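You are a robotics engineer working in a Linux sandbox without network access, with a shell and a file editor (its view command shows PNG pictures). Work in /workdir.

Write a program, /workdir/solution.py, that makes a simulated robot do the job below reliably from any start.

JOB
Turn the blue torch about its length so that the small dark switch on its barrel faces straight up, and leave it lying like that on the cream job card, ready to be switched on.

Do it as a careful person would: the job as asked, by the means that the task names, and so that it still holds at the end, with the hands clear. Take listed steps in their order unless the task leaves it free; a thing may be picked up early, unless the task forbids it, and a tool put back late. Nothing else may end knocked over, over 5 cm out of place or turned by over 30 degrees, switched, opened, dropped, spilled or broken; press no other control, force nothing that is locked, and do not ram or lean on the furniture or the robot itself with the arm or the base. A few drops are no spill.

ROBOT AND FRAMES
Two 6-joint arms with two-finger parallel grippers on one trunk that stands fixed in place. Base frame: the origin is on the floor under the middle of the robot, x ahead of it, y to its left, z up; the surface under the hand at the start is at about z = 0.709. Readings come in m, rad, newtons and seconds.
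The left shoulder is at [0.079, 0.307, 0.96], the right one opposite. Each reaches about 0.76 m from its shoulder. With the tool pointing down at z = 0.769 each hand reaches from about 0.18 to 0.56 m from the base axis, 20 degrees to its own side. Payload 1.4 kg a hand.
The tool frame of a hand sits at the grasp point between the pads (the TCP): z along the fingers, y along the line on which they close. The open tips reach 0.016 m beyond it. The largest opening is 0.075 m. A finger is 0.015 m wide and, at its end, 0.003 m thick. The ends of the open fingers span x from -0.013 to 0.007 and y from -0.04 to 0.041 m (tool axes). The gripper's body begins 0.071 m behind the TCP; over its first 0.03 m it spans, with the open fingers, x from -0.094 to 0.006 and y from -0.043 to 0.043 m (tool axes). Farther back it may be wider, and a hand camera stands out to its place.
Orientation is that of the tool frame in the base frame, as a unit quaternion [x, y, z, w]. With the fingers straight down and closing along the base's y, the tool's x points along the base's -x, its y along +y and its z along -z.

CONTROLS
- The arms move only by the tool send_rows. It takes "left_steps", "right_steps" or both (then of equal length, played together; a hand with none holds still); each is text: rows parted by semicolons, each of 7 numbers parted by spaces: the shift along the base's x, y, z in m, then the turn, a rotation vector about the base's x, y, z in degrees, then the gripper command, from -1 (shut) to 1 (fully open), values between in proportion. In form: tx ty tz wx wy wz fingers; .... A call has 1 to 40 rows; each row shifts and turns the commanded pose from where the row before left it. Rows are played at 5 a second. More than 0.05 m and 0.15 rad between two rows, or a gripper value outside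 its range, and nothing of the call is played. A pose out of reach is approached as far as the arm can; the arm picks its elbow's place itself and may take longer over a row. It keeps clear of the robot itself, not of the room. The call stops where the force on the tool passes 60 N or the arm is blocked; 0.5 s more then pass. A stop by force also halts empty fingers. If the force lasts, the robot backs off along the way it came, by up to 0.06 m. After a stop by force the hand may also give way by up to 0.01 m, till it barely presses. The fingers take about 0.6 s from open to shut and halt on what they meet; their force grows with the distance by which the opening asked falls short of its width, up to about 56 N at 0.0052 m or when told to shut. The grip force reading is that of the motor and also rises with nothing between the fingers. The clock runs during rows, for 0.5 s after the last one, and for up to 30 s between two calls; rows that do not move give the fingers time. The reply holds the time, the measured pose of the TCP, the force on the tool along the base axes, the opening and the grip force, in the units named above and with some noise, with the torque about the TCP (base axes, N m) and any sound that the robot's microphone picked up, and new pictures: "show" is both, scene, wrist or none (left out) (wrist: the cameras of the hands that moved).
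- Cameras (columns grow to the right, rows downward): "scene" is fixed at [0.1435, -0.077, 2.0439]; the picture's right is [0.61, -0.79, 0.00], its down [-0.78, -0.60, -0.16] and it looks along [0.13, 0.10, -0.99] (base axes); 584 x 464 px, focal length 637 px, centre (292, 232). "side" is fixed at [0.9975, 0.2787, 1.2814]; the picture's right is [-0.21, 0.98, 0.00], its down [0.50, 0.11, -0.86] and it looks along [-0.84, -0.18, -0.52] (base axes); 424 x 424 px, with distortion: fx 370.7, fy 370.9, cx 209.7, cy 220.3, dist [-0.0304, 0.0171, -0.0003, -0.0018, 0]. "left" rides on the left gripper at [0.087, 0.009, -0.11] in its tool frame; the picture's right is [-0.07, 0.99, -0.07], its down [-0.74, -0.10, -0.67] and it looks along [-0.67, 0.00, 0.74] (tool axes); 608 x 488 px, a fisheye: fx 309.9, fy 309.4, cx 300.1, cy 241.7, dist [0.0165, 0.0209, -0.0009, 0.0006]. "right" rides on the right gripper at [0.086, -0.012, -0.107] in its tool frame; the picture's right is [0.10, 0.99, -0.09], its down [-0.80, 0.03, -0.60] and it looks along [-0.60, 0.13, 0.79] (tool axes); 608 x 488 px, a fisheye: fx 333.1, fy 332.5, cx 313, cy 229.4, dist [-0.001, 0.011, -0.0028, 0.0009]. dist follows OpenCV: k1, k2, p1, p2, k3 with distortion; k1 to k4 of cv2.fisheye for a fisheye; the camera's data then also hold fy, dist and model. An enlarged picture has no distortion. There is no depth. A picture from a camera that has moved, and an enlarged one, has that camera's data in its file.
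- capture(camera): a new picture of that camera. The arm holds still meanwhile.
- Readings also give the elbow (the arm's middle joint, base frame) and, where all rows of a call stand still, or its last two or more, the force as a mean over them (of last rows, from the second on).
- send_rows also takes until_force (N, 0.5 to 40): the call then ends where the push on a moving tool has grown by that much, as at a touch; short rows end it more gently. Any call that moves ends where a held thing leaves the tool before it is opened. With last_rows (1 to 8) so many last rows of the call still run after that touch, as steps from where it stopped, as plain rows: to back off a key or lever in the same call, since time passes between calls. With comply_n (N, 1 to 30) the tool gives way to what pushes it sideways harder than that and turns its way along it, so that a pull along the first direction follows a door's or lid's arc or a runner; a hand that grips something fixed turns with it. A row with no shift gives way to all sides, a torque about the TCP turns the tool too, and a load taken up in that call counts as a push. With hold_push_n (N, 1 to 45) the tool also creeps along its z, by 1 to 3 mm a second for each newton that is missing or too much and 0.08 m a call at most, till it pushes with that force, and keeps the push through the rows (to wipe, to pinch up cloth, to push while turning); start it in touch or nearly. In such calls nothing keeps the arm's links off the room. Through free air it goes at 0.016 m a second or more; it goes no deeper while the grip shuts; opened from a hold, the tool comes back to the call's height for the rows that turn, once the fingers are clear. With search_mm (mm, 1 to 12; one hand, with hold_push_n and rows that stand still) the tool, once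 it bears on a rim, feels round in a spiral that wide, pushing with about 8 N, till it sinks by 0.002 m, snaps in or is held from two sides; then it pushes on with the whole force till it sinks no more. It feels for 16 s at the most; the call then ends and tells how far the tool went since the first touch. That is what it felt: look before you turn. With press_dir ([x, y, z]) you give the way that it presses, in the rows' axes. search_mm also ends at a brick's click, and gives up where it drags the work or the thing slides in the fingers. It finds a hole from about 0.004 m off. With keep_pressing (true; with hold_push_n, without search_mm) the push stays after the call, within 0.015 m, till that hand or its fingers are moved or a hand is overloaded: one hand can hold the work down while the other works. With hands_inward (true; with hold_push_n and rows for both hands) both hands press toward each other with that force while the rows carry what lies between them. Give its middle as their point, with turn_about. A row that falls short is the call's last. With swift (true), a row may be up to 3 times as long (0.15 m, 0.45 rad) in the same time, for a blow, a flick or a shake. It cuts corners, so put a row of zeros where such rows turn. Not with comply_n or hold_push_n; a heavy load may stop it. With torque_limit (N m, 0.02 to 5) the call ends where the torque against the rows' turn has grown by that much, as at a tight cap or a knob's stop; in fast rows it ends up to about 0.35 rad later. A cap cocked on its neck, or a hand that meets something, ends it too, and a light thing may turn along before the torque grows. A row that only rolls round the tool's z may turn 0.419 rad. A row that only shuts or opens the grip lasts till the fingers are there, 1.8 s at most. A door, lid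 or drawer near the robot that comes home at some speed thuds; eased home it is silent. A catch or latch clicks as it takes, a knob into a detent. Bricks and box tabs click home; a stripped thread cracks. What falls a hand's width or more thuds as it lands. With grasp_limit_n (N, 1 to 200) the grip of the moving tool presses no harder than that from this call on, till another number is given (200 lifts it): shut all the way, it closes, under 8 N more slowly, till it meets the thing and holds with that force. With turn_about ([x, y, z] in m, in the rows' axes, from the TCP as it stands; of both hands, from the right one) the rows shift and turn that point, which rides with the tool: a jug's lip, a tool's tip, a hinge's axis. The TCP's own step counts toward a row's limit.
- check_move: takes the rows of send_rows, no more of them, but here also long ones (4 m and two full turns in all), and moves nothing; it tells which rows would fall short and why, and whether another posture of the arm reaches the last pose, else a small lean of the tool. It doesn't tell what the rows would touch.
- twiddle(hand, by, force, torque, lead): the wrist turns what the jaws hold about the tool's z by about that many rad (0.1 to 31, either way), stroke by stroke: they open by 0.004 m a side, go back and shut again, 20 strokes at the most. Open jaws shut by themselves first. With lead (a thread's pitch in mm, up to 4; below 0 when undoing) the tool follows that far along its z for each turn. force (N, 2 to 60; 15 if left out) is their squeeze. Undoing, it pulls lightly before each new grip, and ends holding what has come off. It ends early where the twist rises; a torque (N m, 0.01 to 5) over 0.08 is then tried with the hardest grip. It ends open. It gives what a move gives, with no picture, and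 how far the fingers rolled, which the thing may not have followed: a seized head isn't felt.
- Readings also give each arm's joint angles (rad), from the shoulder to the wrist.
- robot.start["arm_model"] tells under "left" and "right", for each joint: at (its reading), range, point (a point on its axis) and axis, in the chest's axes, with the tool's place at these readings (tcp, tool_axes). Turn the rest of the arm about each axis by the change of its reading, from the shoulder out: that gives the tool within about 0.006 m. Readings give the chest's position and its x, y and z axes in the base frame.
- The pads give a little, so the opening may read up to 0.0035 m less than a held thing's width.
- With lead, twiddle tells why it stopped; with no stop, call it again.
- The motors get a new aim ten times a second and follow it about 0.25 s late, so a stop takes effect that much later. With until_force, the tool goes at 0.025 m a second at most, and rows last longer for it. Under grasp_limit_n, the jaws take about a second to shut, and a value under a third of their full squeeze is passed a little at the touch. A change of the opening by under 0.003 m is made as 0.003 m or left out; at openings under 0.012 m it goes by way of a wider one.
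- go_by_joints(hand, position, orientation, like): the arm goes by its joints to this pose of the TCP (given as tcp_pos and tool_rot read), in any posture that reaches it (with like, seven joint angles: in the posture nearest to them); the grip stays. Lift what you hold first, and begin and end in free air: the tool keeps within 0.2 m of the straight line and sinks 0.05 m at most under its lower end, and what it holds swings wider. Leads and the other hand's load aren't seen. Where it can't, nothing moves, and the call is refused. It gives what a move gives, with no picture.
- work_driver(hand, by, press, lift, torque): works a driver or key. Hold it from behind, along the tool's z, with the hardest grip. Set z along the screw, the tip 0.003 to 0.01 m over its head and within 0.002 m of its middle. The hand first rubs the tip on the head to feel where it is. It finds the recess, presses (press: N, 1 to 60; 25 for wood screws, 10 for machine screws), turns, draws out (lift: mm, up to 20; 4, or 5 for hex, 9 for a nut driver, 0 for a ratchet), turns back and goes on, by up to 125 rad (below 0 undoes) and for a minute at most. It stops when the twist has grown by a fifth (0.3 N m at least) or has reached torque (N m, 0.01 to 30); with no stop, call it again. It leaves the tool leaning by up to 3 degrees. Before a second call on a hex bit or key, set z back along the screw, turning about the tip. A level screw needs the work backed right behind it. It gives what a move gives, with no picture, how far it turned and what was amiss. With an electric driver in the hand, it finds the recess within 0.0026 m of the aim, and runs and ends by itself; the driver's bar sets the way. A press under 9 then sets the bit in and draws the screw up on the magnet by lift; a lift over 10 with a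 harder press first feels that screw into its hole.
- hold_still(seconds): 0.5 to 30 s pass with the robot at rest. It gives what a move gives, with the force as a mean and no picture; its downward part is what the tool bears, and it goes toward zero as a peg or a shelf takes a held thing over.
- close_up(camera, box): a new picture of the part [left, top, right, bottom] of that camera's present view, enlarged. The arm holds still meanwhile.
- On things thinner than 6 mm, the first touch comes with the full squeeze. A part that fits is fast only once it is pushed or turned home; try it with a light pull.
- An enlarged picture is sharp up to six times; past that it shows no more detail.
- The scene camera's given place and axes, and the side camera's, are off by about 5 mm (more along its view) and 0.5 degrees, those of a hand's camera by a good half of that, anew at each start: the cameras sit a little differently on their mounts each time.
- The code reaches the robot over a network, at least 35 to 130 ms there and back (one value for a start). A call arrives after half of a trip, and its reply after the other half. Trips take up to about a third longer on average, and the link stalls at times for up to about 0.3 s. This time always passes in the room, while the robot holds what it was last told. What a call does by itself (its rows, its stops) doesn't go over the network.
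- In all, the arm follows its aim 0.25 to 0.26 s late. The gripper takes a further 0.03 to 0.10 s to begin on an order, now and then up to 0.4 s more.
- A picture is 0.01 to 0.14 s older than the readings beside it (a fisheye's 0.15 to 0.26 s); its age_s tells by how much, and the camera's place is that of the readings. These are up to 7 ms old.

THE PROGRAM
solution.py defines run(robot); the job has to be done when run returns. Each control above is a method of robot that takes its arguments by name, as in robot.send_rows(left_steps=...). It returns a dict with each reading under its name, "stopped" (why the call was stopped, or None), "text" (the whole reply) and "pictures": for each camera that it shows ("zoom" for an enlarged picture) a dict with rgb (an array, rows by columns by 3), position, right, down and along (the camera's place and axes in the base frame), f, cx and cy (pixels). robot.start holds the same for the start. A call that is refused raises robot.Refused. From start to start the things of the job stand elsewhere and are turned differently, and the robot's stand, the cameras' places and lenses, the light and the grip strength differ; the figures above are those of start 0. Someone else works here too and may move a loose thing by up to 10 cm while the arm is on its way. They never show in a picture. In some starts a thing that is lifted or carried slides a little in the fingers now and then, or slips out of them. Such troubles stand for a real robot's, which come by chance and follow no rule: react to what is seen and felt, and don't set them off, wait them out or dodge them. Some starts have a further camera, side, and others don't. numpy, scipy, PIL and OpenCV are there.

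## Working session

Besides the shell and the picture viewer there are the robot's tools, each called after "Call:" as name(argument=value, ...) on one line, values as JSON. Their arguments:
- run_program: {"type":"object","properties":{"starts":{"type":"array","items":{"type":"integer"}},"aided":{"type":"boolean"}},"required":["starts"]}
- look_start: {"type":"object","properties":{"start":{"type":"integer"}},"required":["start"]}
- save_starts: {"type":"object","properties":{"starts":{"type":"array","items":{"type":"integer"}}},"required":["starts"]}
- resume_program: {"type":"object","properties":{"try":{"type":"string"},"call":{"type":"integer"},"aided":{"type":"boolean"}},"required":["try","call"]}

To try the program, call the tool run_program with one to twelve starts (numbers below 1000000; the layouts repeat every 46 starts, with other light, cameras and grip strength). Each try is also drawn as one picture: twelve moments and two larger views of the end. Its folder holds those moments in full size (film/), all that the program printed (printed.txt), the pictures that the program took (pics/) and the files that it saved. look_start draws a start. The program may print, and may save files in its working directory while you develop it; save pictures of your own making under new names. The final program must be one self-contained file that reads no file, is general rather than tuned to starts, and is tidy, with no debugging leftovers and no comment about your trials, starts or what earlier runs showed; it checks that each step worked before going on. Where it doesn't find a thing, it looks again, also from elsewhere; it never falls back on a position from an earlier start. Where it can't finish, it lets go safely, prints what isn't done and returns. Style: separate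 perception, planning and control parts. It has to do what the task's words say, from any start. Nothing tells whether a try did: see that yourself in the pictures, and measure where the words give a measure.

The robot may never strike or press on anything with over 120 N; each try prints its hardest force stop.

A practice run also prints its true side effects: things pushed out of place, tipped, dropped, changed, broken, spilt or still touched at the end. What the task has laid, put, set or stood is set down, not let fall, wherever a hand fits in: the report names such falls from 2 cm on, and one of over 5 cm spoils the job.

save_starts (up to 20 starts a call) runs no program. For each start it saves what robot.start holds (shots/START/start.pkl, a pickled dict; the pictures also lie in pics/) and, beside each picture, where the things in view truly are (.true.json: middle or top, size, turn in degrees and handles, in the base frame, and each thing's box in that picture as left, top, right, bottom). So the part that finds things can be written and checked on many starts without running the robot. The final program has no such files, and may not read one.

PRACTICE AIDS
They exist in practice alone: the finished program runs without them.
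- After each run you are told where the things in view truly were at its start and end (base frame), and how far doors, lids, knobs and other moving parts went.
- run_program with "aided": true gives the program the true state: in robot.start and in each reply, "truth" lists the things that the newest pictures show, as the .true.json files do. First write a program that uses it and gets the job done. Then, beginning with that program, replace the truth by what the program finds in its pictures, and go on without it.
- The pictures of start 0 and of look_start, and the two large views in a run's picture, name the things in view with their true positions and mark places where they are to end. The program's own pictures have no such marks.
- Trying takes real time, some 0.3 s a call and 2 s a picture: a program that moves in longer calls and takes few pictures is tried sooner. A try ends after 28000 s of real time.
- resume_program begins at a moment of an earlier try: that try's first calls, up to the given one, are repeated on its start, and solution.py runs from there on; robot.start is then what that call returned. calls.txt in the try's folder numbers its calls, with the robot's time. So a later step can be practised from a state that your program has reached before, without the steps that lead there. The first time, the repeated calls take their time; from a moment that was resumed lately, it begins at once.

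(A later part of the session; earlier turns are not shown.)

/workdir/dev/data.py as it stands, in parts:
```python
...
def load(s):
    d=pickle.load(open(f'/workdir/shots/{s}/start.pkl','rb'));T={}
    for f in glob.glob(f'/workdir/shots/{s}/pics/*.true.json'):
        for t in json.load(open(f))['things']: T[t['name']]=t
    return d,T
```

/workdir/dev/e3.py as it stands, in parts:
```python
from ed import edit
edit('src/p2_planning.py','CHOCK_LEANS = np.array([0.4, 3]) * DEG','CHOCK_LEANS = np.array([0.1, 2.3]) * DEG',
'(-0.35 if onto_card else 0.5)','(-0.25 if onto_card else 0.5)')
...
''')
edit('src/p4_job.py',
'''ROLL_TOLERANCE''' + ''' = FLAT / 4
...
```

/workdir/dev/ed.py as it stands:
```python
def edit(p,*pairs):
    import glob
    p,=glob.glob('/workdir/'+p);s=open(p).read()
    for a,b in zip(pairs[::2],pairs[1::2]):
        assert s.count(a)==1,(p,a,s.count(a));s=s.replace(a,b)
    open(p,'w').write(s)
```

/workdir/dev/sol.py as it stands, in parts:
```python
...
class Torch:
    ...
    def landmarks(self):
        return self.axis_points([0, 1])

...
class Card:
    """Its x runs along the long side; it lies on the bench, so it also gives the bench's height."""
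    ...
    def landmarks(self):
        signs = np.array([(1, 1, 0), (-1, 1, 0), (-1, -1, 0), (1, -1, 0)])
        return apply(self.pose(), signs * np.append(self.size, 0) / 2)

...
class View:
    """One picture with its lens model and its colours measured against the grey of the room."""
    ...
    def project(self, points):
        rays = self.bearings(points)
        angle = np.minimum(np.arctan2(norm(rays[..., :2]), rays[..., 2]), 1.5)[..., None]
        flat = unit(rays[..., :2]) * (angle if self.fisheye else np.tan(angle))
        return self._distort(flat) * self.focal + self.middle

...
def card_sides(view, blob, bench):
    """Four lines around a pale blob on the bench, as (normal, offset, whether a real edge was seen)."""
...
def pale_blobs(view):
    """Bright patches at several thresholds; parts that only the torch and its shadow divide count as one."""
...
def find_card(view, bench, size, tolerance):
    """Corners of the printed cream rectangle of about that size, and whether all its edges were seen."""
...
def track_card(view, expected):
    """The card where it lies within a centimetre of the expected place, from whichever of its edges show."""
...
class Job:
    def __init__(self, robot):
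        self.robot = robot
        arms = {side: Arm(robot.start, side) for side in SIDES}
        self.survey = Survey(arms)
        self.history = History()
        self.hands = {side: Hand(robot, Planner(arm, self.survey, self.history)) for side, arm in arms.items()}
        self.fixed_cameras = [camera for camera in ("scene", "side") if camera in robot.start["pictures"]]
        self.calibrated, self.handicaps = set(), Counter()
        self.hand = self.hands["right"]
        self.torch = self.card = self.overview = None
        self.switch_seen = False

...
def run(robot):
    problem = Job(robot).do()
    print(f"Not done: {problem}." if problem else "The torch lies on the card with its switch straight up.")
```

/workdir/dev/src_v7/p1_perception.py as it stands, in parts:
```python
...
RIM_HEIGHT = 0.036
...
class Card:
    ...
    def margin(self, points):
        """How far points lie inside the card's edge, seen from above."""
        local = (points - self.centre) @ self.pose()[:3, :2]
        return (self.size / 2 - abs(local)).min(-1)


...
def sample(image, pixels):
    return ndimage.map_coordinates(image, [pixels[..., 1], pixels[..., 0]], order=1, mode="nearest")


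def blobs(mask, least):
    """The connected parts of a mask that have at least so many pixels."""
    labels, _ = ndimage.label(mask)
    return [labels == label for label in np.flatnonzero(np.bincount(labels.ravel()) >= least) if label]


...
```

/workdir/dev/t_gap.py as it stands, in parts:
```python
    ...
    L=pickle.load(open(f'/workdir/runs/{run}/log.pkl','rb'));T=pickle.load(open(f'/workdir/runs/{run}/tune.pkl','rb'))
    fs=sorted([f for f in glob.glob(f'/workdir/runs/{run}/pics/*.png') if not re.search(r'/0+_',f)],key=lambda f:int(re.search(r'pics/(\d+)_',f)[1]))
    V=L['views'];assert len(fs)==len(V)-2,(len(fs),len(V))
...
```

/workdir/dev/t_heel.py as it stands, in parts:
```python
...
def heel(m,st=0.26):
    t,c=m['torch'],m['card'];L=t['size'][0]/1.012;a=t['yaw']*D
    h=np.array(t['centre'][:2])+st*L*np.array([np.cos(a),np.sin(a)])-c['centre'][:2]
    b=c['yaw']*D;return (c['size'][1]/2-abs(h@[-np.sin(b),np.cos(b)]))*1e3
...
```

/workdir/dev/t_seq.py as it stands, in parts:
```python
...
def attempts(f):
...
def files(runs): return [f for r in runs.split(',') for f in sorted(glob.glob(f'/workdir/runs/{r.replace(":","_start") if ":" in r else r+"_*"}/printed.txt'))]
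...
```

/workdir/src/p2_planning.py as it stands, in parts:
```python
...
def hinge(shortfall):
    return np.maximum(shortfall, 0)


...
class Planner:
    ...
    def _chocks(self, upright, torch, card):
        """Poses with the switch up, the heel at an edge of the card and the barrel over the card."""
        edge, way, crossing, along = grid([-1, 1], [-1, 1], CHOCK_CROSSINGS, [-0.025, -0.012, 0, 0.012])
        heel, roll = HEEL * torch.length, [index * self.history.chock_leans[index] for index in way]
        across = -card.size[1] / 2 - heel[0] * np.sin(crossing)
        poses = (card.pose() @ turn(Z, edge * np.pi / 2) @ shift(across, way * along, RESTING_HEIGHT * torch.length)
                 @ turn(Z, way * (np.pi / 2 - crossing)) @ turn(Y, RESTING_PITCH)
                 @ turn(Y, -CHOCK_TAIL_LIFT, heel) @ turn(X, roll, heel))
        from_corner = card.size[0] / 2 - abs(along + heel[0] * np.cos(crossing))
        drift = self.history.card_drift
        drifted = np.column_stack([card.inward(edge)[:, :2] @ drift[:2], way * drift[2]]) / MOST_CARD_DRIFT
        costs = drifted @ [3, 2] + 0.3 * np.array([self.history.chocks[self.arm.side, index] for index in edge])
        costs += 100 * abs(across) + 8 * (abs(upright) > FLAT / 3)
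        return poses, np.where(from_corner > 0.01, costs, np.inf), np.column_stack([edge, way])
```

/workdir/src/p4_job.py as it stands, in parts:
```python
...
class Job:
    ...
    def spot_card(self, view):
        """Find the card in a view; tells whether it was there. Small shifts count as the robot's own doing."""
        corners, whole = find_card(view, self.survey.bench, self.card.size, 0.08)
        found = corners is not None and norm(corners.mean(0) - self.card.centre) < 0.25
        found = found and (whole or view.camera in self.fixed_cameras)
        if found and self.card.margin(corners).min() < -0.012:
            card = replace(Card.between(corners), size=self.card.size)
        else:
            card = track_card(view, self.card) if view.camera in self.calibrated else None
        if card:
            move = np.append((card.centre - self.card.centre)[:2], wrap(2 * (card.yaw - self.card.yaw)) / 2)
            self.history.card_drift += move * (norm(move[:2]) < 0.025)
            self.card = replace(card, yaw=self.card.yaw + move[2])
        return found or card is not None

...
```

Call:
run_program(starts=[21,33,34,60], aided=true)

```text
start 21: the program ran to its end; ended at 1482 s after 1193 calls; force stops 0; side effects: none; picture: runs/033_start21/film.png
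truly, at the start (base frame, m): torch middle [0.333, 0.095, 0.801], turned -174.0 degrees; job card middle [0.314, -0.073, 0.778], turned 143.0 degrees; shaft blank middle [0.361, 0.173, 0.786], turned -85.0 degrees; dark green tray middle [0.377, 0.231, 0.793], turned -175.0 degrees; shaft blank middle [0.589, -0.257, 0.976], turned 6.0 degrees; shaft blank middle [0.595, -0.245, 0.972], turned 8.0 degrees; shaft blank middle [0.61, -0.207, 0.975], turned -169.0 degrees; shaft blank middle [0.609, -0.255, 0.967], turned 4.0 degrees; shaft blank middle [0.622, -0.242, 0.964], turned -2.0 degrees; shaft blank middle [0.63, -0.264, 0.967], turned 3.0 degrees; driving dog middle [0.478, -0.363, 0.784], turned 153.0 degrees; shaft blank middle [0.639, -0.281, 0.968], turned -4.0 degrees; shaft blank middle [0.664, -0.242, 0.962], turned -2.0 degrees; dog thumb screw middle [0.514, -0.381, 0.784], turned to 0.0 degrees (shut 0.0, open 810.0); shaft blank middle [0.651, -0.286, 0.961], turned -5.0 degrees; shaft blank middle [0.669, -0.278, 0.961], turned -5.0 degrees
truly, at the end (base frame, m): torch middle [0.358, -0.051, 0.8], turned 105.0 degrees; job card middle [0.318, -0.072, 0.778], turned 140.0 degrees; shaft blank middle [0.361, 0.173, 0.786], turned -85.0 degrees; dark green tray middle [0.377, 0.231, 0.793], turned -175.0 degrees; red parts bin middle [0.472, 0.441, 0.806], turned -173.0 degrees; steel shaft stand middle [0.416, 0.551, 0.798], turned 146.0 degrees; driving dog middle [0.478, -0.363, 0.784], turned 153.0 degrees; dog thumb screw middle [0.514, -0.381, 0.784], turned to 0.0 degrees (shut 0.0, open 810.0); yellow gauge case lid middle [0.718, 0.095, 0.812], turned to -0.0 degrees (shut 0.0, open 110.0); yellow gauge case middle [0.718, 0.095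, 0.793], turned -139.0 degrees; shaft blank middle [0.679, -0.269, 0.968], turned -8.0 degrees; shaft blank middle [0.677, -0.296, 0.961], turned -3.0 degrees; blue crate middle [0.737, -0.253, 0.895], turned -172.0 degrees; ground shaft middle [0.711, -0.302, 0.918], turned -172.0 degrees; yellow hole plate middle [0.735, -0.26, 0.869], turned -172.0 degrees; ground shaft middle [0.734, -0.273, 0.918], turned -172.0 degrees
truly, parts that move: dog thumb screw turns from 0 (shut) to 810 (open) degrees: 0 at the start, 0 to 0 on the way, 0 at the end; feed handwheel turns from -720 (shut) to 720 (open) degrees: 0 at the start, 0 to 0 on the way, 0 at the end; dog screw stem slides from -1 (shut) to 3 (open) mm: -0 at the start, -0 to -0 on the way, -0 at the end; yellow gauge case lid turns from 0 (shut) to 110 (open) degrees: -0 at the start, -0 to -0 on the way, -0 at the end

start 33: the program ran to its end; ended at 1516 s after 1178 calls; force stops 0; side effects: torch is still touched; picture: runs/033_start33/film.png
truly, at the start (base frame, m): torch middle [0.594, 0.103, 0.768], turned -134.0 degrees; job card middle [0.634, -0.066, 0.714], turned -161.0 degrees; dark green tray middle [0.526, 0.183, 0.73], turned -136.0 degrees; shaft blank middle [0.548, 0.132, 0.723], turned -46.0 degrees; red parts bin middle [0.474, 0.402, 0.74], turned -149.0 degrees; steel shaft stand middle [0.422, 0.5, 0.733], turned -96.0 degrees
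truly, at the end (base frame, m): torch middle [0.599, -0.058, 0.736], turned -148.0 degrees; job card middle [0.615, -0.044, 0.714], turned -166.0 degrees; shaft blank middle [0.548, 0.132, 0.723], turned -46.0 degrees; dark green tray middle [0.526, 0.183, 0.73], turned -136.0 degrees; dog thumb screw middle [0.907, -0.18, 0.72], turned to 0.0 degrees (shut 0.0, open 810.0); steel shaft stand middle [0.422, 0.5, 0.733], turned -96.0 degrees; driving dog middle [0.907, -0.217, 0.72], turned -89.0 degrees; red parts bin middle [0.474, 0.402, 0.74], turned -149.0 degrees; shaft blank middle [0.929, -0.039, 0.882], turned -137.0 degrees; shaft blank middle [0.928, -0.02, 0.888], turned -140.0 degrees; yellow gauge case lid middle [0.853, 0.226, 0.745], turned to -0.0 degrees (shut 0.0, open 110.0); yellow gauge case middle [0.853, 0.227, 0.728], turned 177.0 degrees; comparator plunger middle [0.422, 0.635, 0.787], slid to -0.0 (shut 0.0, open 0.012); shaft blank middle [0.955, -0.042, 0.882], turned 34.0 degrees; shaft blank middle [0.94, 0.054, 0.882], turned 130.0 degrees; shaft blank middle [0.956, 0.011, 0.894], turned -134.0 degrees
truly, parts that move: comparator plunger slides from 0 (shut) to 12 (open) mm: -0 at the start, -0 to -0 on the way, -0 at the end; green comparator button slides from 0 (shut) to 3 (open) mm: -0 at the start, -0 to -0 on the way, -0 at the end; comparator lever turns from 0 (shut) to 50 (open) degrees: -0 at the start, -0 to -0 on the way, -0 at the end; dog thumb screw turns from 0 (shut) to 810 (open) degrees: 0 at the start, 0 to 0 on the way, 0 at the end; yellow gauge case lid turns from 0 (shut) to 110 (open) degrees: -0 at the start, -0 to -0 on the way, -0 at the end; dog screw stem slides from 0 (shut) to 3 (open) mm: -0 at the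 start, -0 to -0 on the way, -0 at the end

start 34: the program ran to its end; ended at 1536 s after 1197 calls; force stops 0; side effects: torch is still touched; picture: runs/033_start34/film.png
truly, at the start (base frame, m): torch middle [0.36, 0.033, 0.761], turned 174.0 degrees; job card middle [0.328, -0.12, 0.711], turned -99.0 degrees; shaft blank middle [0.365, 0.081, 0.719], turned -96.0 degrees; dark green tray middle [0.389, 0.129, 0.725], turned 174.0 degrees; dog thumb screw middle [0.39, -0.363, 0.717], turned to 0.0 degrees (shut 0.0, open 810.0); driving dog middle [0.357, -0.377, 0.717], turned -157.0 degrees; shaft blank middle [0.621, -0.341, 0.881], turned -28.0 degrees; shaft blank middle [0.611, -0.363, 0.875], turned -24.0 degrees; red parts bin middle [0.518, 0.295, 0.736], turned 177.0 degrees; ground shaft middle [0.637, -0.378, 0.837], turned 168.0 degrees; ground shaft middle [0.632, -0.401, 0.837], turned 168.0 degrees; ground shaft middle [0.628, -0.423, 0.837], turned 168.0 degrees; yellow hole plate middle [0.671, -0.351, 0.793], turned 168.0 degrees; shaft blank middle [0.366, -0.528, 0.715], turned 178.0 degrees; ground shaft middle [0.665, -0.361, 0.837], turned 168.0 degrees; ground shaft middle [0.623, -0.445, 0.837], turned 168.0 degrees
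truly, at the end (base frame, m): torch middle [0.367, -0.125, 0.753], turned -58.0 degrees; job card middle [0.336, -0.119, 0.711], turned -101.0 degrees; shaft blank middle [0.365, 0.081, 0.719], turned -96.0 degrees; dog thumb screw middle [0.39, -0.363, 0.717], turned to 0.0 degrees (shut 0.0, open 810.0); driving dog middle [0.357, -0.377, 0.717], turned -157.0 degrees; dark green tray middle [0.389, 0.129, 0.725], turned 174.0 degrees; yellow gauge case lid middle [0.644, -0.039, 0.739], turned to -0.0 degrees (shut 0.0, open 110.0); yellow gauge case middle [0.644, -0.038, 0.723], turned 164.0 degrees; steel shaft stand middle [0.466, 0.409, 0.731], turned -137.0 degrees; shaft blank middle [0.621, -0.341, 0.881], turned -28.0 degrees; shaft blank middle [0.611, -0.363, 0.875], turned -24.0 degrees; ground shaft middle [0.637, -0.378, 0.837], turned 168.0 degrees; blue crate middle [0.675, -0.345, 0.816], turned 168.0 degrees; ground shaft middle [0.665, -0.361, 0.837], turned 168.0 degrees; ground shaft middle [0.632, -0.401, 0.837], turned 168.0 degrees; yellow hole plate middle [0.671, -0.351, 0.793], turned 168.0 degrees
truly, parts that move: dog thumb screw turns from 0 (shut) to 810 (open) degrees: 0 at the start, 0 to 0 on the way, 0 at the end; yellow gauge case lid turns from 0 (shut) to 110 (open) degrees: -0 at the start, -0 to -0 on the way, -0 at the end; dog screw stem slides from 0 (shut) to 3 (open) mm: -0 at the start, -0 to -0 on the way, -0 at the end

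start 60: the program ran to its end; ended at 1479 s after 1261 calls; force stops 0; side effects: none; picture: runs/033_start60/film.png
truly, at the start (base frame, m): torch middle [0.727, 0.108, 0.813], turned 178.0 degrees; job card middle [0.583, -0.094, 0.787], turned 67.0 degrees
truly, at the end (base frame, m): torch middle [0.546, -0.078, 0.813], turned 97.0 degrees; job card middle [0.575, -0.086, 0.788], turned 68.0 degrees
truly, parts that move: feed handwheel turns from -720 (shut) to 720 (open) degrees: 0 at the start, 0 to 0 on the way, 0 at the end; dog thumb screw turns from 0 (shut) to 810 (open) degrees: 0 at the start, 0 to 0 on the way, 0 at the end; dog screw stem slides from -1 (shut) to 3 (open) mm: 0 at the start, 0 to 0 on the way, 0 at the end; spark-out knob turns from 0 (shut) to 180 (open) degrees: 0 at the start, 0 to 0 on the way, 0 at the end
```

```bash
cd /workdir/dev && python t_seq.py 033; grep -h "Setback\|drift\|guard\|^clock" ../runs/033*/printed.txt | cut -c1-120; python - <<'E'
from t_seq import *
for f in files('033'):
    for a in attempts(f)[:9]:
        g=np.array(a['give']); print(a['start'],a['edge'],a['way'],'at %.0f..%.0f'%(g[0,0],g[-1,0]),'seen',' '.join('%.1f'%x for x in g[:,1]),'true %.0f..%.0f'%(g[0,2],g[-1,2]),a['t'],a['end'])
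E
```

```text
033_start21 1.2/1+ 0.8/1+ 0.4/1=1 0.8/2+ 0.4/1+ 0.0/0+ -0.2/0+ -0.6/-1- 0.1/0+ -0.3/-1- -0.1/1+ -0.5/-1- 0.2/0+ -0.2/0- 0.5/0+ 0.5/1+ 0.1/-1- 0.8/1+ 0.4/1+ -0.0/0=0 -0.1/-1-
033_start33 1.2/1+ 1.0/1+ 0.6/1+ v0.2/0- v0.9/-3- v1.6/2+
033_start34 1.2/1+ 0.8/1+ 0.8/0- 1.5/0+ 1.1/0+ 0.3/5+ -0.1/0=1 0.5/-3- 1.2/1=2 1.2/3+ 0.1/1+ -0.3/0- 0.4/0+ 0.8/0+ 0.4/-2- 0.2/-2- 0.9/2+ 1.2/1=2 1.2/3+ 0.2/2+
033_start60 1.2/2=3 1.2/4+ 0.8/1=2 0.8/2+ 0.4/-14- 1.1/1=3 1.1/-9- 1.8/1=2 1.8/1=4 1.8/5+ 1.4/2=3 1.4/4+ 1.0/1=2 1.0/4+ 0.6/1+ 0.7/1+
    if _time.time() - _S.setdefault('t0', _time.time()) > _OPT.get('real', 1500): raise KeyboardInterrupt('real time gua
KeyboardInterrupt: real time guard
clock 1477.6 cpu 105 real 1701 views 194 moves 942
Setback the right arm stopped: stopped in row 3 (right hand): the held thing left the tool; the commanded pose is now th
Setback the right arm stopped: stopped in row 4 (right hand): the held thing left the tool; the commanded pose is now th
Setback the right arm stopped: stopped in row 1 (right hand): the held thing left the tool; the commanded pose is now th
Setback the right arm stopped: stopped in row 3 (right hand): the held thing left the tool; the commanded pose is now th
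Setback the right arm stopped: stopped in row 4 (right hand): the held thing left the tool; the commanded pose is now th
Setback the right arm stopped: stopped in row 5 (right hand): the held thing left the tool; the commanded pose is now th
Setback the right arm can't follow its path
Setback the right arm stopped: stopped in row 3 (right hand): the held thing left the tool; the commanded pose is now th
    if _time.time() - _S.setdefault('t0', _time.time()) > _OPT.get('real', 1500): raise KeyboardInterrupt('real time gua
KeyboardInterrupt: real time guard
clock 1515.5 cpu 75 real 1700 views 151 moves 990
    if _time.time() - _S.setdefault('t0', _time.time()) > _OPT.get('real', 1500): raise KeyboardInterrupt('real time gua
KeyboardInterrupt: real time guard
clock 1536.3 cpu 112 real 1701 views 187 moves 970
Setback the torch is not under the fingers
Setback the card is not to be seen
Setback the card is not to be seen
Setback the card is not to be seen
Setback the card is not to be seen
    if _time.time() - _S.setdefault('t0', _time.time()) > _OPT.get('real', 1500): raise KeyboardInterrupt('real time gua
KeyboardInterrupt: real time guard
clock 1478.4 cpu 93 real 1700 views 270 moves 958
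21 -1 -1 at -4..-1 seen 0.8 0.9 1.0 2.6 true -2..-1 1 18
21 -1 -1 at -3..2 seen 0.7 0.7 0.8 1.2 3.8 true -1..1 1 18
21 -1 -1 at -4..-0 seen 0.9 1.7 1.7 1.7 1.8 2.8 true -2..0 1 1
21 1 1 at -4..-2 seen 2.3 2.3 3.7 true -0..1 2 18
21 1 1 at -4..-2 seen 2.5 4.6 true 0..2 1 18
21 1 1 at -4..-3 seen 1.3 2.9 true -0..1 0 18
21 -1 -1 at -4..1 seen 2.8 2.5 2.7 4.9 true 0..2 0 18
21 -1 -1 at -3..1 seen 1.0 1.0 1.3 2.0 4.2 true -2..2 -1 -18
21 -1 -1 at -3..-1 seen 0.9 2.3 true -2..-0 0 18
33 -1 -1 at -4..1 seen 2.7 3.5 5.3 true -2..1 1 18
33 1 1 at -2..8 seen nan nan nan nan nan nan nan nan nan true 13..13 1 18
33 -1 -1 at 2..4 seen 9.1 9.1 9.1 9.2 9.8 9.7 11.2 true 5..6 1 18
33 -1 -1 at -3..8 seen 0.5 -0.6 0.5 0.5 0.5 0.5 0.5 0.4 true 1..11 0 -18
33 -1 -1 at -4..-0 seen 0.6 0.9 1.3 2.9 true -1..3 -3 -18
33 -1 -1 at -4..6 seen 0.7 0.7 0.7 -5.9 1.7 1.4 7.0 true -4..2 2 18
34 1 1 at -2..-1 seen 2.0 2.7 3.4 true 10..12 1 18
34 1 1 at -3..-1 seen 1.7 1.8 3.5 true 9..12 1 18
34 -1 -1 at -2..3 seen 3.8 4.0 3.8 3.8 5.8 true -9..-7 0 -18
34 -1 -1 at -3..2 seen 3.5 3.4 4.1 4.7 true -9..-8 0 18
34 -1 -1 at -3..3 seen 2.8 3.2 5.3 true -11..-7 0 18
34 1 1 at -4..-3 seen 2.0 3.3 true 10..11 5 18
34 1 1 at -4..1 seen 3.1 2.8 2.9 3.1 3.5 5.4 true 11..13 0 1
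34 -1 -1 at -1..3 seen 4.1 6.6 true -8..-6 -3 -18
34 -1 -1 at -4..4 seen 3.7 3.3 2.9 3.0 2.7 2.7 4.8 6.4 true -10..-6 1 2
60 -1 1 at -3..3 seen 2.6 2.6 2.8 4.5 true 5..6 2 3
60 -1 1 at -1..4 seen 5.1 5.9 5.9 7.0 true 7..9 4 18
60 -1 1 at -3..3 seen 4.2 4.1 4.3 4.5 4.1 4.2 4.3 4.5 5.0 7.1 true 6..8 1 2
60 -1 1 at -4..2 seen 2.0 2.2 2.3 2.4 2.6 2.6 5.4 true 4..7 2 18
60 -1 1 at -4..-2 seen 5.0 5.2 7.5 true 6..8 -14 -18
60 -1 1 at -4..2 seen 2.5 2.7 2.9 3.4 5.5 true 5..7 1 3
60 -1 1 at -4..-2 seen 7.7 10.4 true 8..12 -9 -20
60 -1 1 at -2..-0 seen 3.5 4.0 4.0 4.4 4.7 true 5..6 1 2
60 -1 1 at -3..1 seen 2.7 2.6 3.3 4.9 true 4..5 1 4
```

```bash
cd /workdir/dev && grep -n -B12 -A28 "not under the fingers" ../runs/033_start60/printed.txt | cut -c1-150; grep -B3 "left the tool;" ../runs/033_start33/printed.txt | grep -v "^Setback\|^   !" | cut -c1-110
```

```text
460-      give at -2.1 seen 0.2 true 0.6
461-      give at -0.5 seen 0.8 true 0.6
462-      drag [-9.   4.7 -0.5] F [-3.0, 0.7, 2.4] w 0.0322 tilt 19
463-      relax F [5.2, 1.3, 1.5] w 0.0322 tilt 19
464-      open tilt 36 jump [-0.6  0.5  0.3]
465-      v178 right card True [ 0.572 -0.095  0.783] -113.1 | err [-3.5 -9.2 -5.5]
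466-[1299] v178 right torch [ 0.541 -0.087  0.802] yaw -85.5 pitch 4.7 roll -20.1 | err [ -5.   -8.5 -11.3] -2.5 tilt 36  sc 0.88
467-   ! check_move None ['right hand would fall short: row 1, 2 (row 1: joint 6 at its end (1 is at the shoulder); short by 0.014 m and 2.461 rad; an
468-   ! check_move None ['right hand would fall short: row 1, 2 (row 1: joint 4, 6 at its end (1 is at the shoulder); short by 0.015 m and 2.478 rad;
469-grasp right pitch -30 lean 0 flip True at 0.46 cost 15.8 open True
470-[1303] v179 right torch [ 0.541 -0.087  0.8  ] yaw -85.6 pitch 4.7 roll -20.2 | err [ -5.1  -8.8 -12.8] -2.6 tilt 36  sc 0.89
471-      settle [-1.  -1.2 -3.9] F [3.3, 0.0, 0.3] w 0.0474
472:Setback the torch is not under the fingers
473-[1319] v181 scene torch [ 0.546 -0.09   0.799] yaw -85.1 pitch 2.5 roll -19.9 | err [ -0.3 -12.2 -14.1] -2.1 tilt 36  sc -0.12
474-      v181 scene card False [ 0.572 -0.095  0.783] -113.1 | err [-3.5 -9.2 -5.5]
475-      v182 side card False [ 0.572 -0.095  0.783] -113.1 | err [-3.5 -9.2 -5.5]
476-      v183 left card False [ 0.572 -0.095  0.783] -113.1 | err [-3.5 -9.2 -5.5]
477-      v184 scene card False [ 0.572 -0.095  0.783] -113.1 | err [-3.5 -9.2 -5.5]
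478-      v185 left card False [ 0.572 -0.095  0.783] -113.1 | err [-3.5 -9.2 -5.5]
479-      v186 scene card False [ 0.572 -0.095  0.783] -113.1 | err [-3.5 -9.2 -5.5]
480-      v187 left card False [ 0.572 -0.095  0.783] -113.1 | err [-3.5 -9.2 -5.5]
481-      v188 scene card False [ 0.572 -0.095  0.783] -113.1 | err [-3.5 -9.2 -5.5]
482-      v189 left card False [ 0.572 -0.095  0.783] -113.1 | err [-3.5 -9.2 -5.5]
483-      v190 scene card False [ 0.572 -0.095  0.783] -113.1 | err [-3.5 -9.2 -5.5]
484-      v191 right card False [ 0.572 -0.095  0.783] -113.1 | err [-3.5 -9.2 -5.5]
485-      v192 scene card False [ 0.572 -0.095  0.783] -113.1 | err [-3.5 -9.2 -5.5]
486-      v193 right card False [ 0.572 -0.095  0.783] -113.1 | err [-3.5 -9.2 -5.5]
487-      v194 scene card False [ 0.572 -0.095  0.783] -113.1 | err [-3.5 -9.2 -5.5]
488-      v195 right card False [ 0.572 -0.095  0.783] -113.1 | err [-3.5 -9.2 -5.5]
489-      v196 scene card False [ 0.572 -0.095  0.783] -113.1 | err [-3.5 -9.2 -5.5]
490-      v197 right card False [ 0.572 -0.095  0.783] -113.1 | err [-3.5 -9.2 -5.5]
491-      v198 scene card False [ 0.572 -0.095  0.783] -113.1 | err [-3.5 -9.2 -5.5]
492-Setback the card is not to be seen
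493-[1352] v199 scene torch [ 0.546 -0.09   0.799] yaw -85.1 pitch 2.5 roll -20.0 | err [ -0.3 -12.2 -13.9] -2.1 tilt 36  sc -0.12
494-      v199 scene card False [ 0.572 -0.095  0.783] -113.1 | err [-3.5 -9.2 -5.5]
495-      v200 side card False [ 0.572 -0.095  0.783] -113.1 | err [-3.5 -9.2 -5.5]
496-      v201 left card False [ 0.572 -0.095  0.783] -113.1 | err [-3.5 -9.2 -5.5]
497-      v202 scene card False [ 0.572 -0.095  0.783] -113.1 | err [-3.5 -9.2 -5.5]
498-      v203 left card False [ 0.572 -0.095  0.783] -113.1 | err [-3.5 -9.2 -5.5]
499-      v204 scene card False [ 0.572 -0.095  0.783] -113.1 | err [-3.5 -9.2 -5.5]
500-      v205 left card False [ 0.572 -0.095  0.783] -113.1 | err [-3.5 -9.2 -5.5]
      settle [ 1.  -0.7  0.9] F [-3.7, -1.9, 1.0] w 0.0428
      creep [-0.4 -2.3  0.2] F [-5.0, -2.6, 2.4] w 0.0428 [0.715, 0.759]
      shut 0.170 L F [0.9, 1.3, 0.9] w 0.0284
--
      settle [2.  1.6 1.8] F [-3.7, -1.0, 1.2] w 0.0430
      creep [ 0.  -0.3 -0.8] F [0.0, 0.4, 0.3] w 0.0430 [0.705, 0.768]
      shut 0.170 L F [1.9, 1.3, 1.2] w 0.0284
--
      shut 0.170 L F [-3.3, -1.9, 2.3] w 0.0284
      slide [-0.2 -0.5 -0.7] F [-7.1, -1.8, 5.2] w 0.0284 tilt 144
      relax F [-10.3, -2.0, 1.2] w 0.0284 tilt 143
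--
      settle [-2.  -0.3 -2.7] F [-6.4, -1.7, 1.5] w 0.0430
      creep [0.  0.2 0.1] F [-6.4, -2.1, 1.7] w 0.0430 [0.704, 0.769]
      shut 0.170 L F [-1.8, 0.0, 0.4] w 0.0284
--
      settle [-1.8  0.  -2. ] F [-2.5, -1.3, 1.1] w 0.0428
      creep [-1.1 -0.1 -1. ] F [-10.1, -3.0, 2.7] w 0.0428 [0.715, 0.759]
      shut 0.170 L F [-2.6, -0.9, 1.6] w 0.0284
--
      v104 scene card True [ 0.64  -0.055  0.713] -172.1 | err [11.5 13.2 -0.5]
      hold [0. 0. 0.] aside 0.6 turn [-0. -0. -0.]
  place edge 1 way 1 cost 4.2 [ 0.623 -0.02   0.734] yaw -12.1 pitch 2.0 roll 0.4 
--
      shut 0.170 L F [-4.9, -3.5, 1.7] w 0.0284
      slide [-0.2 -0.5 -0.4] F [4.8, 2.8, 2.6] w 0.0284 tilt 36
      relax F [4.1, 1.4, 0.2] w 0.0284 tilt 36
```

```bash
cd /workdir/dev && ls ../runs/033_start60/pics | wc -l; ls ../runs/033_start60/pics | grep -n "scene.png\|side.png" | sed -n 1,14p | tr '\n' ' '; sed -n '315,386p' ../src/p1_perception.py; cat t_dbg.py; grep "^survey" -A2 ../runs/033_start60/printed.txt
```

```text
548
6:000_scene.png 8:000_side.png 10:004_scene.png 12:005_side.png 38:043_scene.png 108:1185_scene.png 110:1186_side.png 114:1189_scene.png 118:1192_scene.png 122:1195_scene.png 126:1198_scene.png 130:1202_scene.png 134:1205_scene.png 138:1208_scene.png 

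def card_sides(view, blob, bench):
    """Four lines around a pale blob on the bench, as (normal, offset, whether a real edge was seen)."""
    pixels, tangents = outline(view, blob, view.light)
    if len(pixels) < 60:
        return None
    points = view.on_plane(pixels, bench)
    grain = view.pixel_size(points.mean(0))
    normals = unit(np.cross(view.on_plane(pixels + tangents, bench) - points, Z))[:, :2]
    points = points[:, :2]
    hull = cv2.convexHull(points.astype(np.float32))
    outer = np.array([cv2.pointPolygonTest(hull, tuple(point), True) for point in points]) < 2 * grain
    heading = np.angle(((normals[outer] @ [1, 1j]) ** 4).sum()) / 4
    sides = []
    for angle in heading + np.arange(4) * np.pi / 2:
        outward = np.array([np.cos(angle), np.sin(angle)])
        side = (outward, (points @ outward).max(), False)
        edge = points[outer & (normals @ outward > np.cos(20 * DEG))]
        if len(edge) >= 12:
            dx, dy, *through = cv2.fitLine((edge / grain).astype(np.float32), cv2.DIST_WELSCH, 0.7, 0.01, 1e-4)[:, 0]
            normal = np.array([dy, -dx]) * np.sign(outward @ [dy, -dx])
            offset = normal @ through * grain
            on_line = edge[abs(edge @ normal - offset) < grain]
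            if len(on_line) >= 12 and np.ptp(on_line @ [dx, dy]) > 0.03 and normal @ outward > np.cos(12 * DEG):
                side = (normal, offset, True)
        sides.append(side)
    return sides


def pale_blobs(view):
    """Bright patches at several thresholds; parts that only the torch and its shadow divide count as one."""
    from_blue = ndimage.distance_transform_edt(~ndimage.binary_opening(view.tint > 0.08))
    for level in (1.45, 1.8, 2.3):
        pale = ndimage.binary_opening((view.light > level) & (abs(view.tint + 0.09) < 0.15))
        pale = ndimage.binary_fill_holes(pale)
        yield from blobs(pale, 500)
        for shadow_width in (3, 14):
            for blob in blobs(pale | (from_blue <= shadow_width), 500):
                if len(parts := blobs(blob & pale, 60)) > 1:
                    yield np.any(parts, axis=0)


def find_card(view, bench, size, tolerance):
    """Corners of the printed cream rectangle of about that size, and whether all its edges were seen."""
    best, best_score = (None, False), -np.inf
    for blob in pale_blobs(view):
        sides = card_sides(view, blob, bench)
        if sides is None:
            continue
        normals, offsets, seen = map(np.array, zip(*sides))
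        corners = np.array([[*np.linalg.solve(normals[[i - 1, i]], offsets[[i - 1, i]]), bench] for i in range(4)])
        if np.diff(Card.between(corners).size) > 0:
            corners = np.roll(corners, 1, axis=0)
        card = Card.between(corners)
        scale = card.size / size
        whole = seen.all() and abs(scale - 1).max() < tolerance and np.ptp(scale) < tolerance / 2
        if seen.sum() < 2 or scale.max() > 1 + tolerance or scale.prod() < 0.5:
            continue
        grid = np.mgrid[-0.44:0.45:0.02, -0.42:0.43:0.03, 0:1].reshape(3, -1).T * np.append(card.size, 0)
        pixels = view.project(apply(card.pose(), grid))
        inside = sample(blob.astype(np.float32), pixels) > 0.99
        if inside.mean() + 0.3 * np.mean(sample(view.tint, pixels) > 0.14) < 0.4:
            continue
        pixels = pixels[inside]
        paper = cv2.morphologyEx(view.light, cv2.MORPH_CLOSE, np.ones((9, 9)))
        ink = np.mean(sample(view.light, pixels) < 0.88 * sample(paper, pixels))
        cream = -np.percentile(sample(view.tint, pixels), 25)
        score = 2 * whole + inside.mean() - np.ptp(scale) - abs(scale - 1).max()
        if ink > 0.03 and cream > 0.03 and np.median(sample(view.pink, pixels)) < 0.055 and score > best_score:
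            best, best_score = (corners, whole), score
    return best
import sys,pickle,numpy as np,cv2
from sol import *
run,s=sys.argv[1].split(':');L=pickle.load(open(f'/workdir/runs/{run}_start{s}/log.pkl','rb'))
ims=[]
for n in map(int,sys.argv[2:]):
    v=L['views'][n];V=View(v['camera'],v['picture']);V.pose=v['pose'];im=v['picture']['rgb'][...,::-1].copy()
    T=v['truth'].get('job card');b=T['centre'][2] if T else v['bench']
    c,w=find_card(V,b,np.array(USUAL_CARD),.3)
    if c is not None:
        cv2.polylines(im,[V.project(c).astype(np.int32)],True,(0,255,0) if w else (0,0,255),1);print(n,v['camera'],w,Card.between(c).size)
    else: print(n,v['camera'],None)
    ims.append(cv2.resize(im,(500,400)))
while len(ims)%2: ims.append(ims[0]*0)
cv2.imwrite('d.png',np.vstack([np.hstack(ims[i:i+2]) for i in range(0,len(ims),2)]))
survey bench 0.7906 L 0.1861 [0.1572 0.1115] | err card [ 4.  -3.9  3.6] size [-0.8 -0.5] L 0.975
  add right ['card'] {'card'} 1.9
  add right ['card', 'torch'] {'torch', 'card'} 4.6
--
survey bench 0.7864 L 0.1891 [0.1596 0.1133] | err card [-7.1 -5.4 -0.6] size [1.6 1.3] L 0.990
   right [-0.2 -0.3  0.6  2.   0.8 -2.6] [ 0.7 -0.1 -1.2] [0.1 0.1 0. ]
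  add left ['card'] {'card'} 10.6
```

```bash
cd /workdir/dev && cat > t_pic.py <<'E'
import pickle,glob,json,re,cv2
from sol import *
def load_views(run):
    d=f'/workdir/runs/{run.replace(":","_start")}';L=pickle.load(open(d+'/log.pkl','rb'))
    F=sorted((f for f in glob.glob(d+'/pics/*.png') if not f.split('/')[-1].startswith('000')),key=lambda f:int(f.split('/')[-1].split('_')[0]))
    def view(n):
        v=L['views'][n];p=v['picture']
        if p is None:
            p=dict(L['start']['pictures'][v['camera']],rgb=cv2.imread(F[n])[...,::-1].copy());assert v['camera'] in F[n]
        V=View(v['camera'],p,v['joints']);V.pose=v['pose'];V.rgb=p['rgb'];V.log=v
        return V
    return L,view
E
python - <<'E'
from t_pic import *
L,view=load_views('033:60');ims=[]
for n in (181,182,191,193):
    V=view(n);c=Card(**V.log['card']);im=V.rgb[...,::-1].copy()
    print(n,V.camera,[find_card(V,V.log['bench'],c.size,t)[0] is not None for t in (.08,.3)],track_card(V,c))
    for b in pale_blobs(V):
        s=card_sides(V,b,V.log['bench'])
        if s and b[tuple(np.clip(V.project(c.landmarks()*.8+c.centre*.2),0,V.extent-1).astype(int).T[::-1])].any(): print('   ',b.sum(),[x[2] for x in s],np.round([s[0][1]+s[2][1],s[1][1]+s[3][1]],3))
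    P=V.project(c.landmarks());cv2.polylines(im,[P.astype(np.int32)],True,(0,0,255),1)
    x,y=P.mean(0).astype(int);r=int(np.ptp(P,axis=0).max()*.8);im=cv2.copyMakeBorder(im,300,300,300,300,0)
    ims.append(cv2.resize(im[y+300-r:y+300+r,x+300-r:x+300+r],(300,300)))
cv2.imwrite('d.png',np.hstack(ims))
E
```

```text
181 scene [False, False] Card(centre=array([ 0.57568238, -0.09829451,  0.78253905]), yaw=np.float64(-1.9717973924096428), size=array([0.1596464 , 0.11326265]))
    1370 [True, False, True, False] [0.011 0.24 ]
    4987 [True, True, False, False] [0.08  0.242]
    6357 [True, True, True, False] [0.119 0.386]
    6763 [False, False, True, False] [0.15  0.445]
    4851 [True, True, False, False] [0.079 0.246]
    625 [False, False, True, True] [0.052 0.021]
    5476 [True, True, True, True] [0.126 0.157]
    5476 [True, True, True, True] [0.126 0.157]
    4115 [True, True, False, False] [0.095 0.183]
    4322 [True, True, True, True] [0.12  0.157]
182 side [False, False] None
    3393 [True, True, False, False] [0.09  0.211]
    238 [True, False, True, False] [0.013 0.246]
    3631 [True, False, False, True] [0.169 0.216]
    3097 [True, True, False, False] [0.082 0.209]
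    3207 [True, True, False, True] [0.117 0.157]
    2288 [True, True, False, False] [0.086 0.159]
191 right [True, True] None
    968 [False, False, True, False] [0.043 0.216]
    826 [True, True, False, False] [0.062 0.164]
    2010 [True, False, True, False] [0.125 0.362]
    768 [True, True, False, False] [0.062 0.163]
    1146 [True, True, True, False] [0.121 0.183]
193 right [False, False] None
    1051 [False, False, True, False] [0.041 0.225]
    1204 [True, True, False, False] [0.062 0.158]
    14487 [True, False, True, False] [0.008 6.522]
    1120 [True, True, False, False] [0.062 0.158]
    1417 [True, True, True, True] [0.127 0.155]
    896 [True, True, False, False] [0.037 0.239]
```

View /workdir/dev/d.png

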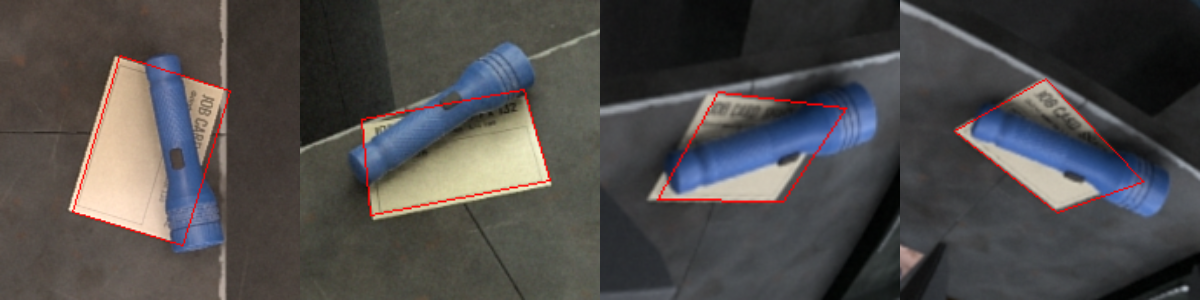

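```bash
cd /workdir/dev && sed -n '/^class Obstacles/,$p' ../src/p1_perception.py; cat data.py; cat > t_edge.py <<'E'
from sol import *
from data import load
ims=[]
for s in range(36):
    d,T=load(s);c=T['job card'];V=View('scene',d['pictures']['scene'])
    g=np.moveaxis(np.mgrid[0.2:-0.2:-0.002,0.2:-0.2:-0.002],0,-1)
    P=np.concatenate([g+c['centre'][:2],np.full(g.shape[:2]+(1,),c['centre'][2])],-1);px=V.project(P).astype(np.float32)
    im=cv2.remap(d['pictures']['scene']['rgb'][...,::-1].copy(),px[...,0],px[...,1],cv2.INTER_LINEAR);cv2.putText(im,str(s),(3,14),0,.5,(0,255,255));ims.append(im)
cv2.imwrite('d.png',np.vstack([np.hstack(ims[i:i+9]) for i in range(0,36,9)]))
E
python t_edge.py
```

```text
class Obstacles:
    """Distance to what may stand on the bench, from an overhead view.

    Dark areas count as trays. Coloured things, and whatever lies out of the picture ahead of the parked hands,
    count as being as tall as the picture allows.
    """

    CELL = RIM_HEIGHT / 4
    TALLEST = 0.245
    PARKED_REACH = 0.39

    def __init__(self, view, card, torch):
        light = ndimage.median_filter(view.light, 5)
        dark = ndimage.binary_opening(light < 0.62 * np.median(light), iterations=2).astype(np.uint8)
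        coloured = np.zeros_like(dark)
        for blob in blobs(ndimage.binary_opening((view.tint > 0.085) | (view.tint < -0.21), iterations=2), 200):
            blob = ndimage.binary_dilation(ndimage.binary_fill_holes(blob), iterations=3)
            if covered_share(view, blob, torch) < 0.2:
                cv2.fillConvexPoly(coloured, cv2.convexHull(cv2.findNonZero(blob.astype(np.uint8))), 1)
            else:
                dark[blob] = 0
        self.corner = np.array([0.1, -0.55, card.centre[2]])
        offsets = np.moveaxis(np.mgrid[:100, :122, :36], 0, -1) * self.CELL
        points = self.corner + offsets
        pixels = view.project(points)
        ahead = (points[..., 0] > self.PARKED_REACH) & (card.margin(points) < -0.04)
        heights = np.where(view.frames(pixels, 0), sample(self.TALLEST * coloured + RIM_HEIGHT * dark, pixels),
                           self.TALLEST * ahead)
        filled = offsets[..., 2] < np.minimum(heights, self.TALLEST) + self.CELL / 2
        self.field = ndimage.distance_transform_edt(np.cumprod(filled, axis=2) == 0) * self.CELL

    def distance(self, points):
        cells = np.moveaxis((points - self.corner) / self.CELL, -1, 0)
        return ndimage.map_coordinates(self.field, cells, order=1, mode="nearest")

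    def free_radius(self, points):
        """Level distance from points on the bench to the nearest tray or taller thing, up to a few centimetres."""
        above = points * [1, 1, 0] + (self.corner[2] + 2 * RIM_HEIGHT) * Z
        return np.sqrt(np.maximum(self.distance(above) ** 2 - RIM_HEIGHT ** 2, 0))


import pickle,json,glob
import numpy as np
def load(s):
    d=pickle.load(open(f'/workdir/shots/{s}/start.pkl','rb'));T={}
    for f in glob.glob(f'/workdir/shots/{s}/pics/*.true.json'):
        for t in json.load(open(f))['things']: T[t['name']]=t
    return d,T
```

View /workdir/dev/d.png

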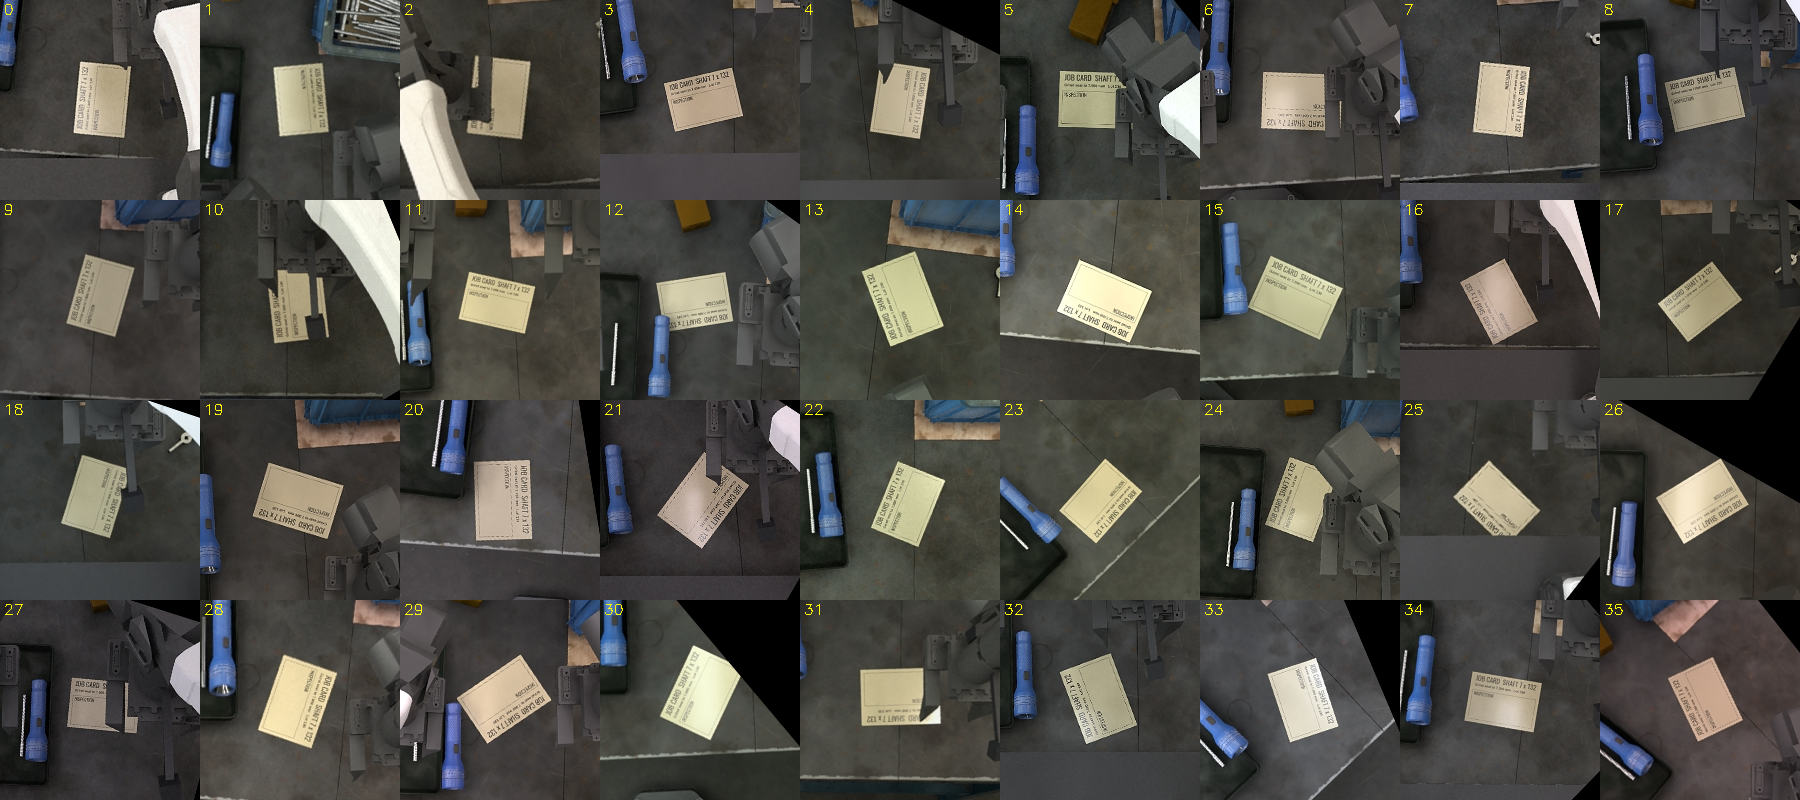

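```bash
cd /workdir/dev && python - <<'E'
from ed import edit
edit('src/p1_perception.py',
'''    Dark areas count as trays. Coloured things, and whatever lies out of the picture ahead of the parked hands,
    count as being as tall as the picture allows.
''','''    Dark areas count as trays, and so do thin bright lines such as the bench's worn edge. Coloured things, and
    whatever lies out of the picture ahead of the parked hands, count as being as tall as the picture allows.
''',
'''        coloured = np.zeros_like(dark)
''','''        lines = sum(blobs(ndimage.white_tophat(view.light, 7) > 0.25, 50), np.zeros_like(light))
        coloured = np.zeros_like(dark)
''',
'''                           self.TALLEST * ahead)
''','''                           self.TALLEST * ahead)
        heights = np.maximum(heights, RIM_HEIGHT * (sample(ndimage.maximum_filter(lines, 3), pixels) > 0) * (card.margin(points) < -0.012))
''')
edit('src/p2_planning.py',
'''        from_corner = card.size[0] / 2 - abs(along + heel[0] * np.cos(crossing))
''','''        off_middle = abs(along + heel[0] * np.cos(crossing))
''',
"costs += 100 * abs(across) + 8","costs += 100 * abs(across) + 100 * hinge(off_middle - 0.035) + 8",
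"np.where(from_corner > 0.01, costs","np.where(off_middle < card.size[0] / 2 - 0.01, costs")
edit('src/p4_job.py',
'''        else:
            card = track_card(view, self.card) if view.camera in self.calibrated else None
''','''        elif (card := track_card(view, self.card)) and view.camera not in self.calibrated:
            return True
''')
E
./build.sh; python t_plan.py | cut -c1-150 | awk 'NR==15||NR==17||NR==21||NR==24||NR==26||NR==31||NR==34'; sed -n '/^def sample/,/^def outline/p' ../src/p1_perception.py
```

```text
14 |l 44.4 p50 l18 sw-90 o8 sl0.61 r18 |r  5.2 p-26f l18 sw-64 o25 sl0.45 r1 E1 |r  5.2 p-26f l18 sw0 o25 sl0.45 r1 E1 t3
16 |r 26.9 p2 l0 sw60 o7 sl0.75 r18 |r  3.9 p-10 l18 sw9 o24 sl0.94 r-1 E1 |r  4.7 p-10 l-18 sw0 o24 sl0.94 r-1 E1 t8
20 |l 41.7 p46 l-18 sw-20 o7 sl1.11 r18 |l  4.2 p42 l18 sw-15 o27 sl0.66 r1 E1 |l  4.3 p38 l18 sw0 o27 sl0.49 r1 E1 t5
23 |r 27.9 p46 l0 sw-70 o14 sl0.49 r18 |r  3.6 p34 l18 sw27 o23 sl0.63 r-1 E-1 |r  3.8 p38 l-18 sw0 o23 sl0.76 r-1 E-1 t5
25 |r 28.6 p-6 l0 sw70 o25 sl0.56 r18 |r  5.9 p-10 l18 sw5 o37 sl0.67 r-1 E1 |r  7.4 p-10 l-18 sw0 o37 sl0.67 r-1 E1 t6
30 |l 41.4 p46 l-18 sw-50 o17 sl0.82 r18 |r  6.2 p26 l18 sw68 o25 sl0.53 r-1 E1 |r  6.2 p26 l-18 sw0 o25 sl0.53 r-1 E1 t5
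33 |r 28.0 p50 l0 sw-60 o7 sl0.62 r18 |r  4.0 p42 l18 sw-3 o25 sl0.28 r1 E1 |r  4.3 p42 l18 sw0 o25 sl0.28 r1 E1 t6
def sample(image, pixels):
    return ndimage.map_coordinates(image, [pixels[..., 1], pixels[..., 0]], order=1, mode="nearest")


def blobs(mask, least):
    """The connected parts of a mask that have at least so many pixels."""
    labels, _ = ndimage.label(mask)
    return [labels == label for label in np.flatnonzero(np.bincount(labels.ravel()) >= least) if label]


def outline(view, mask, strength):
```

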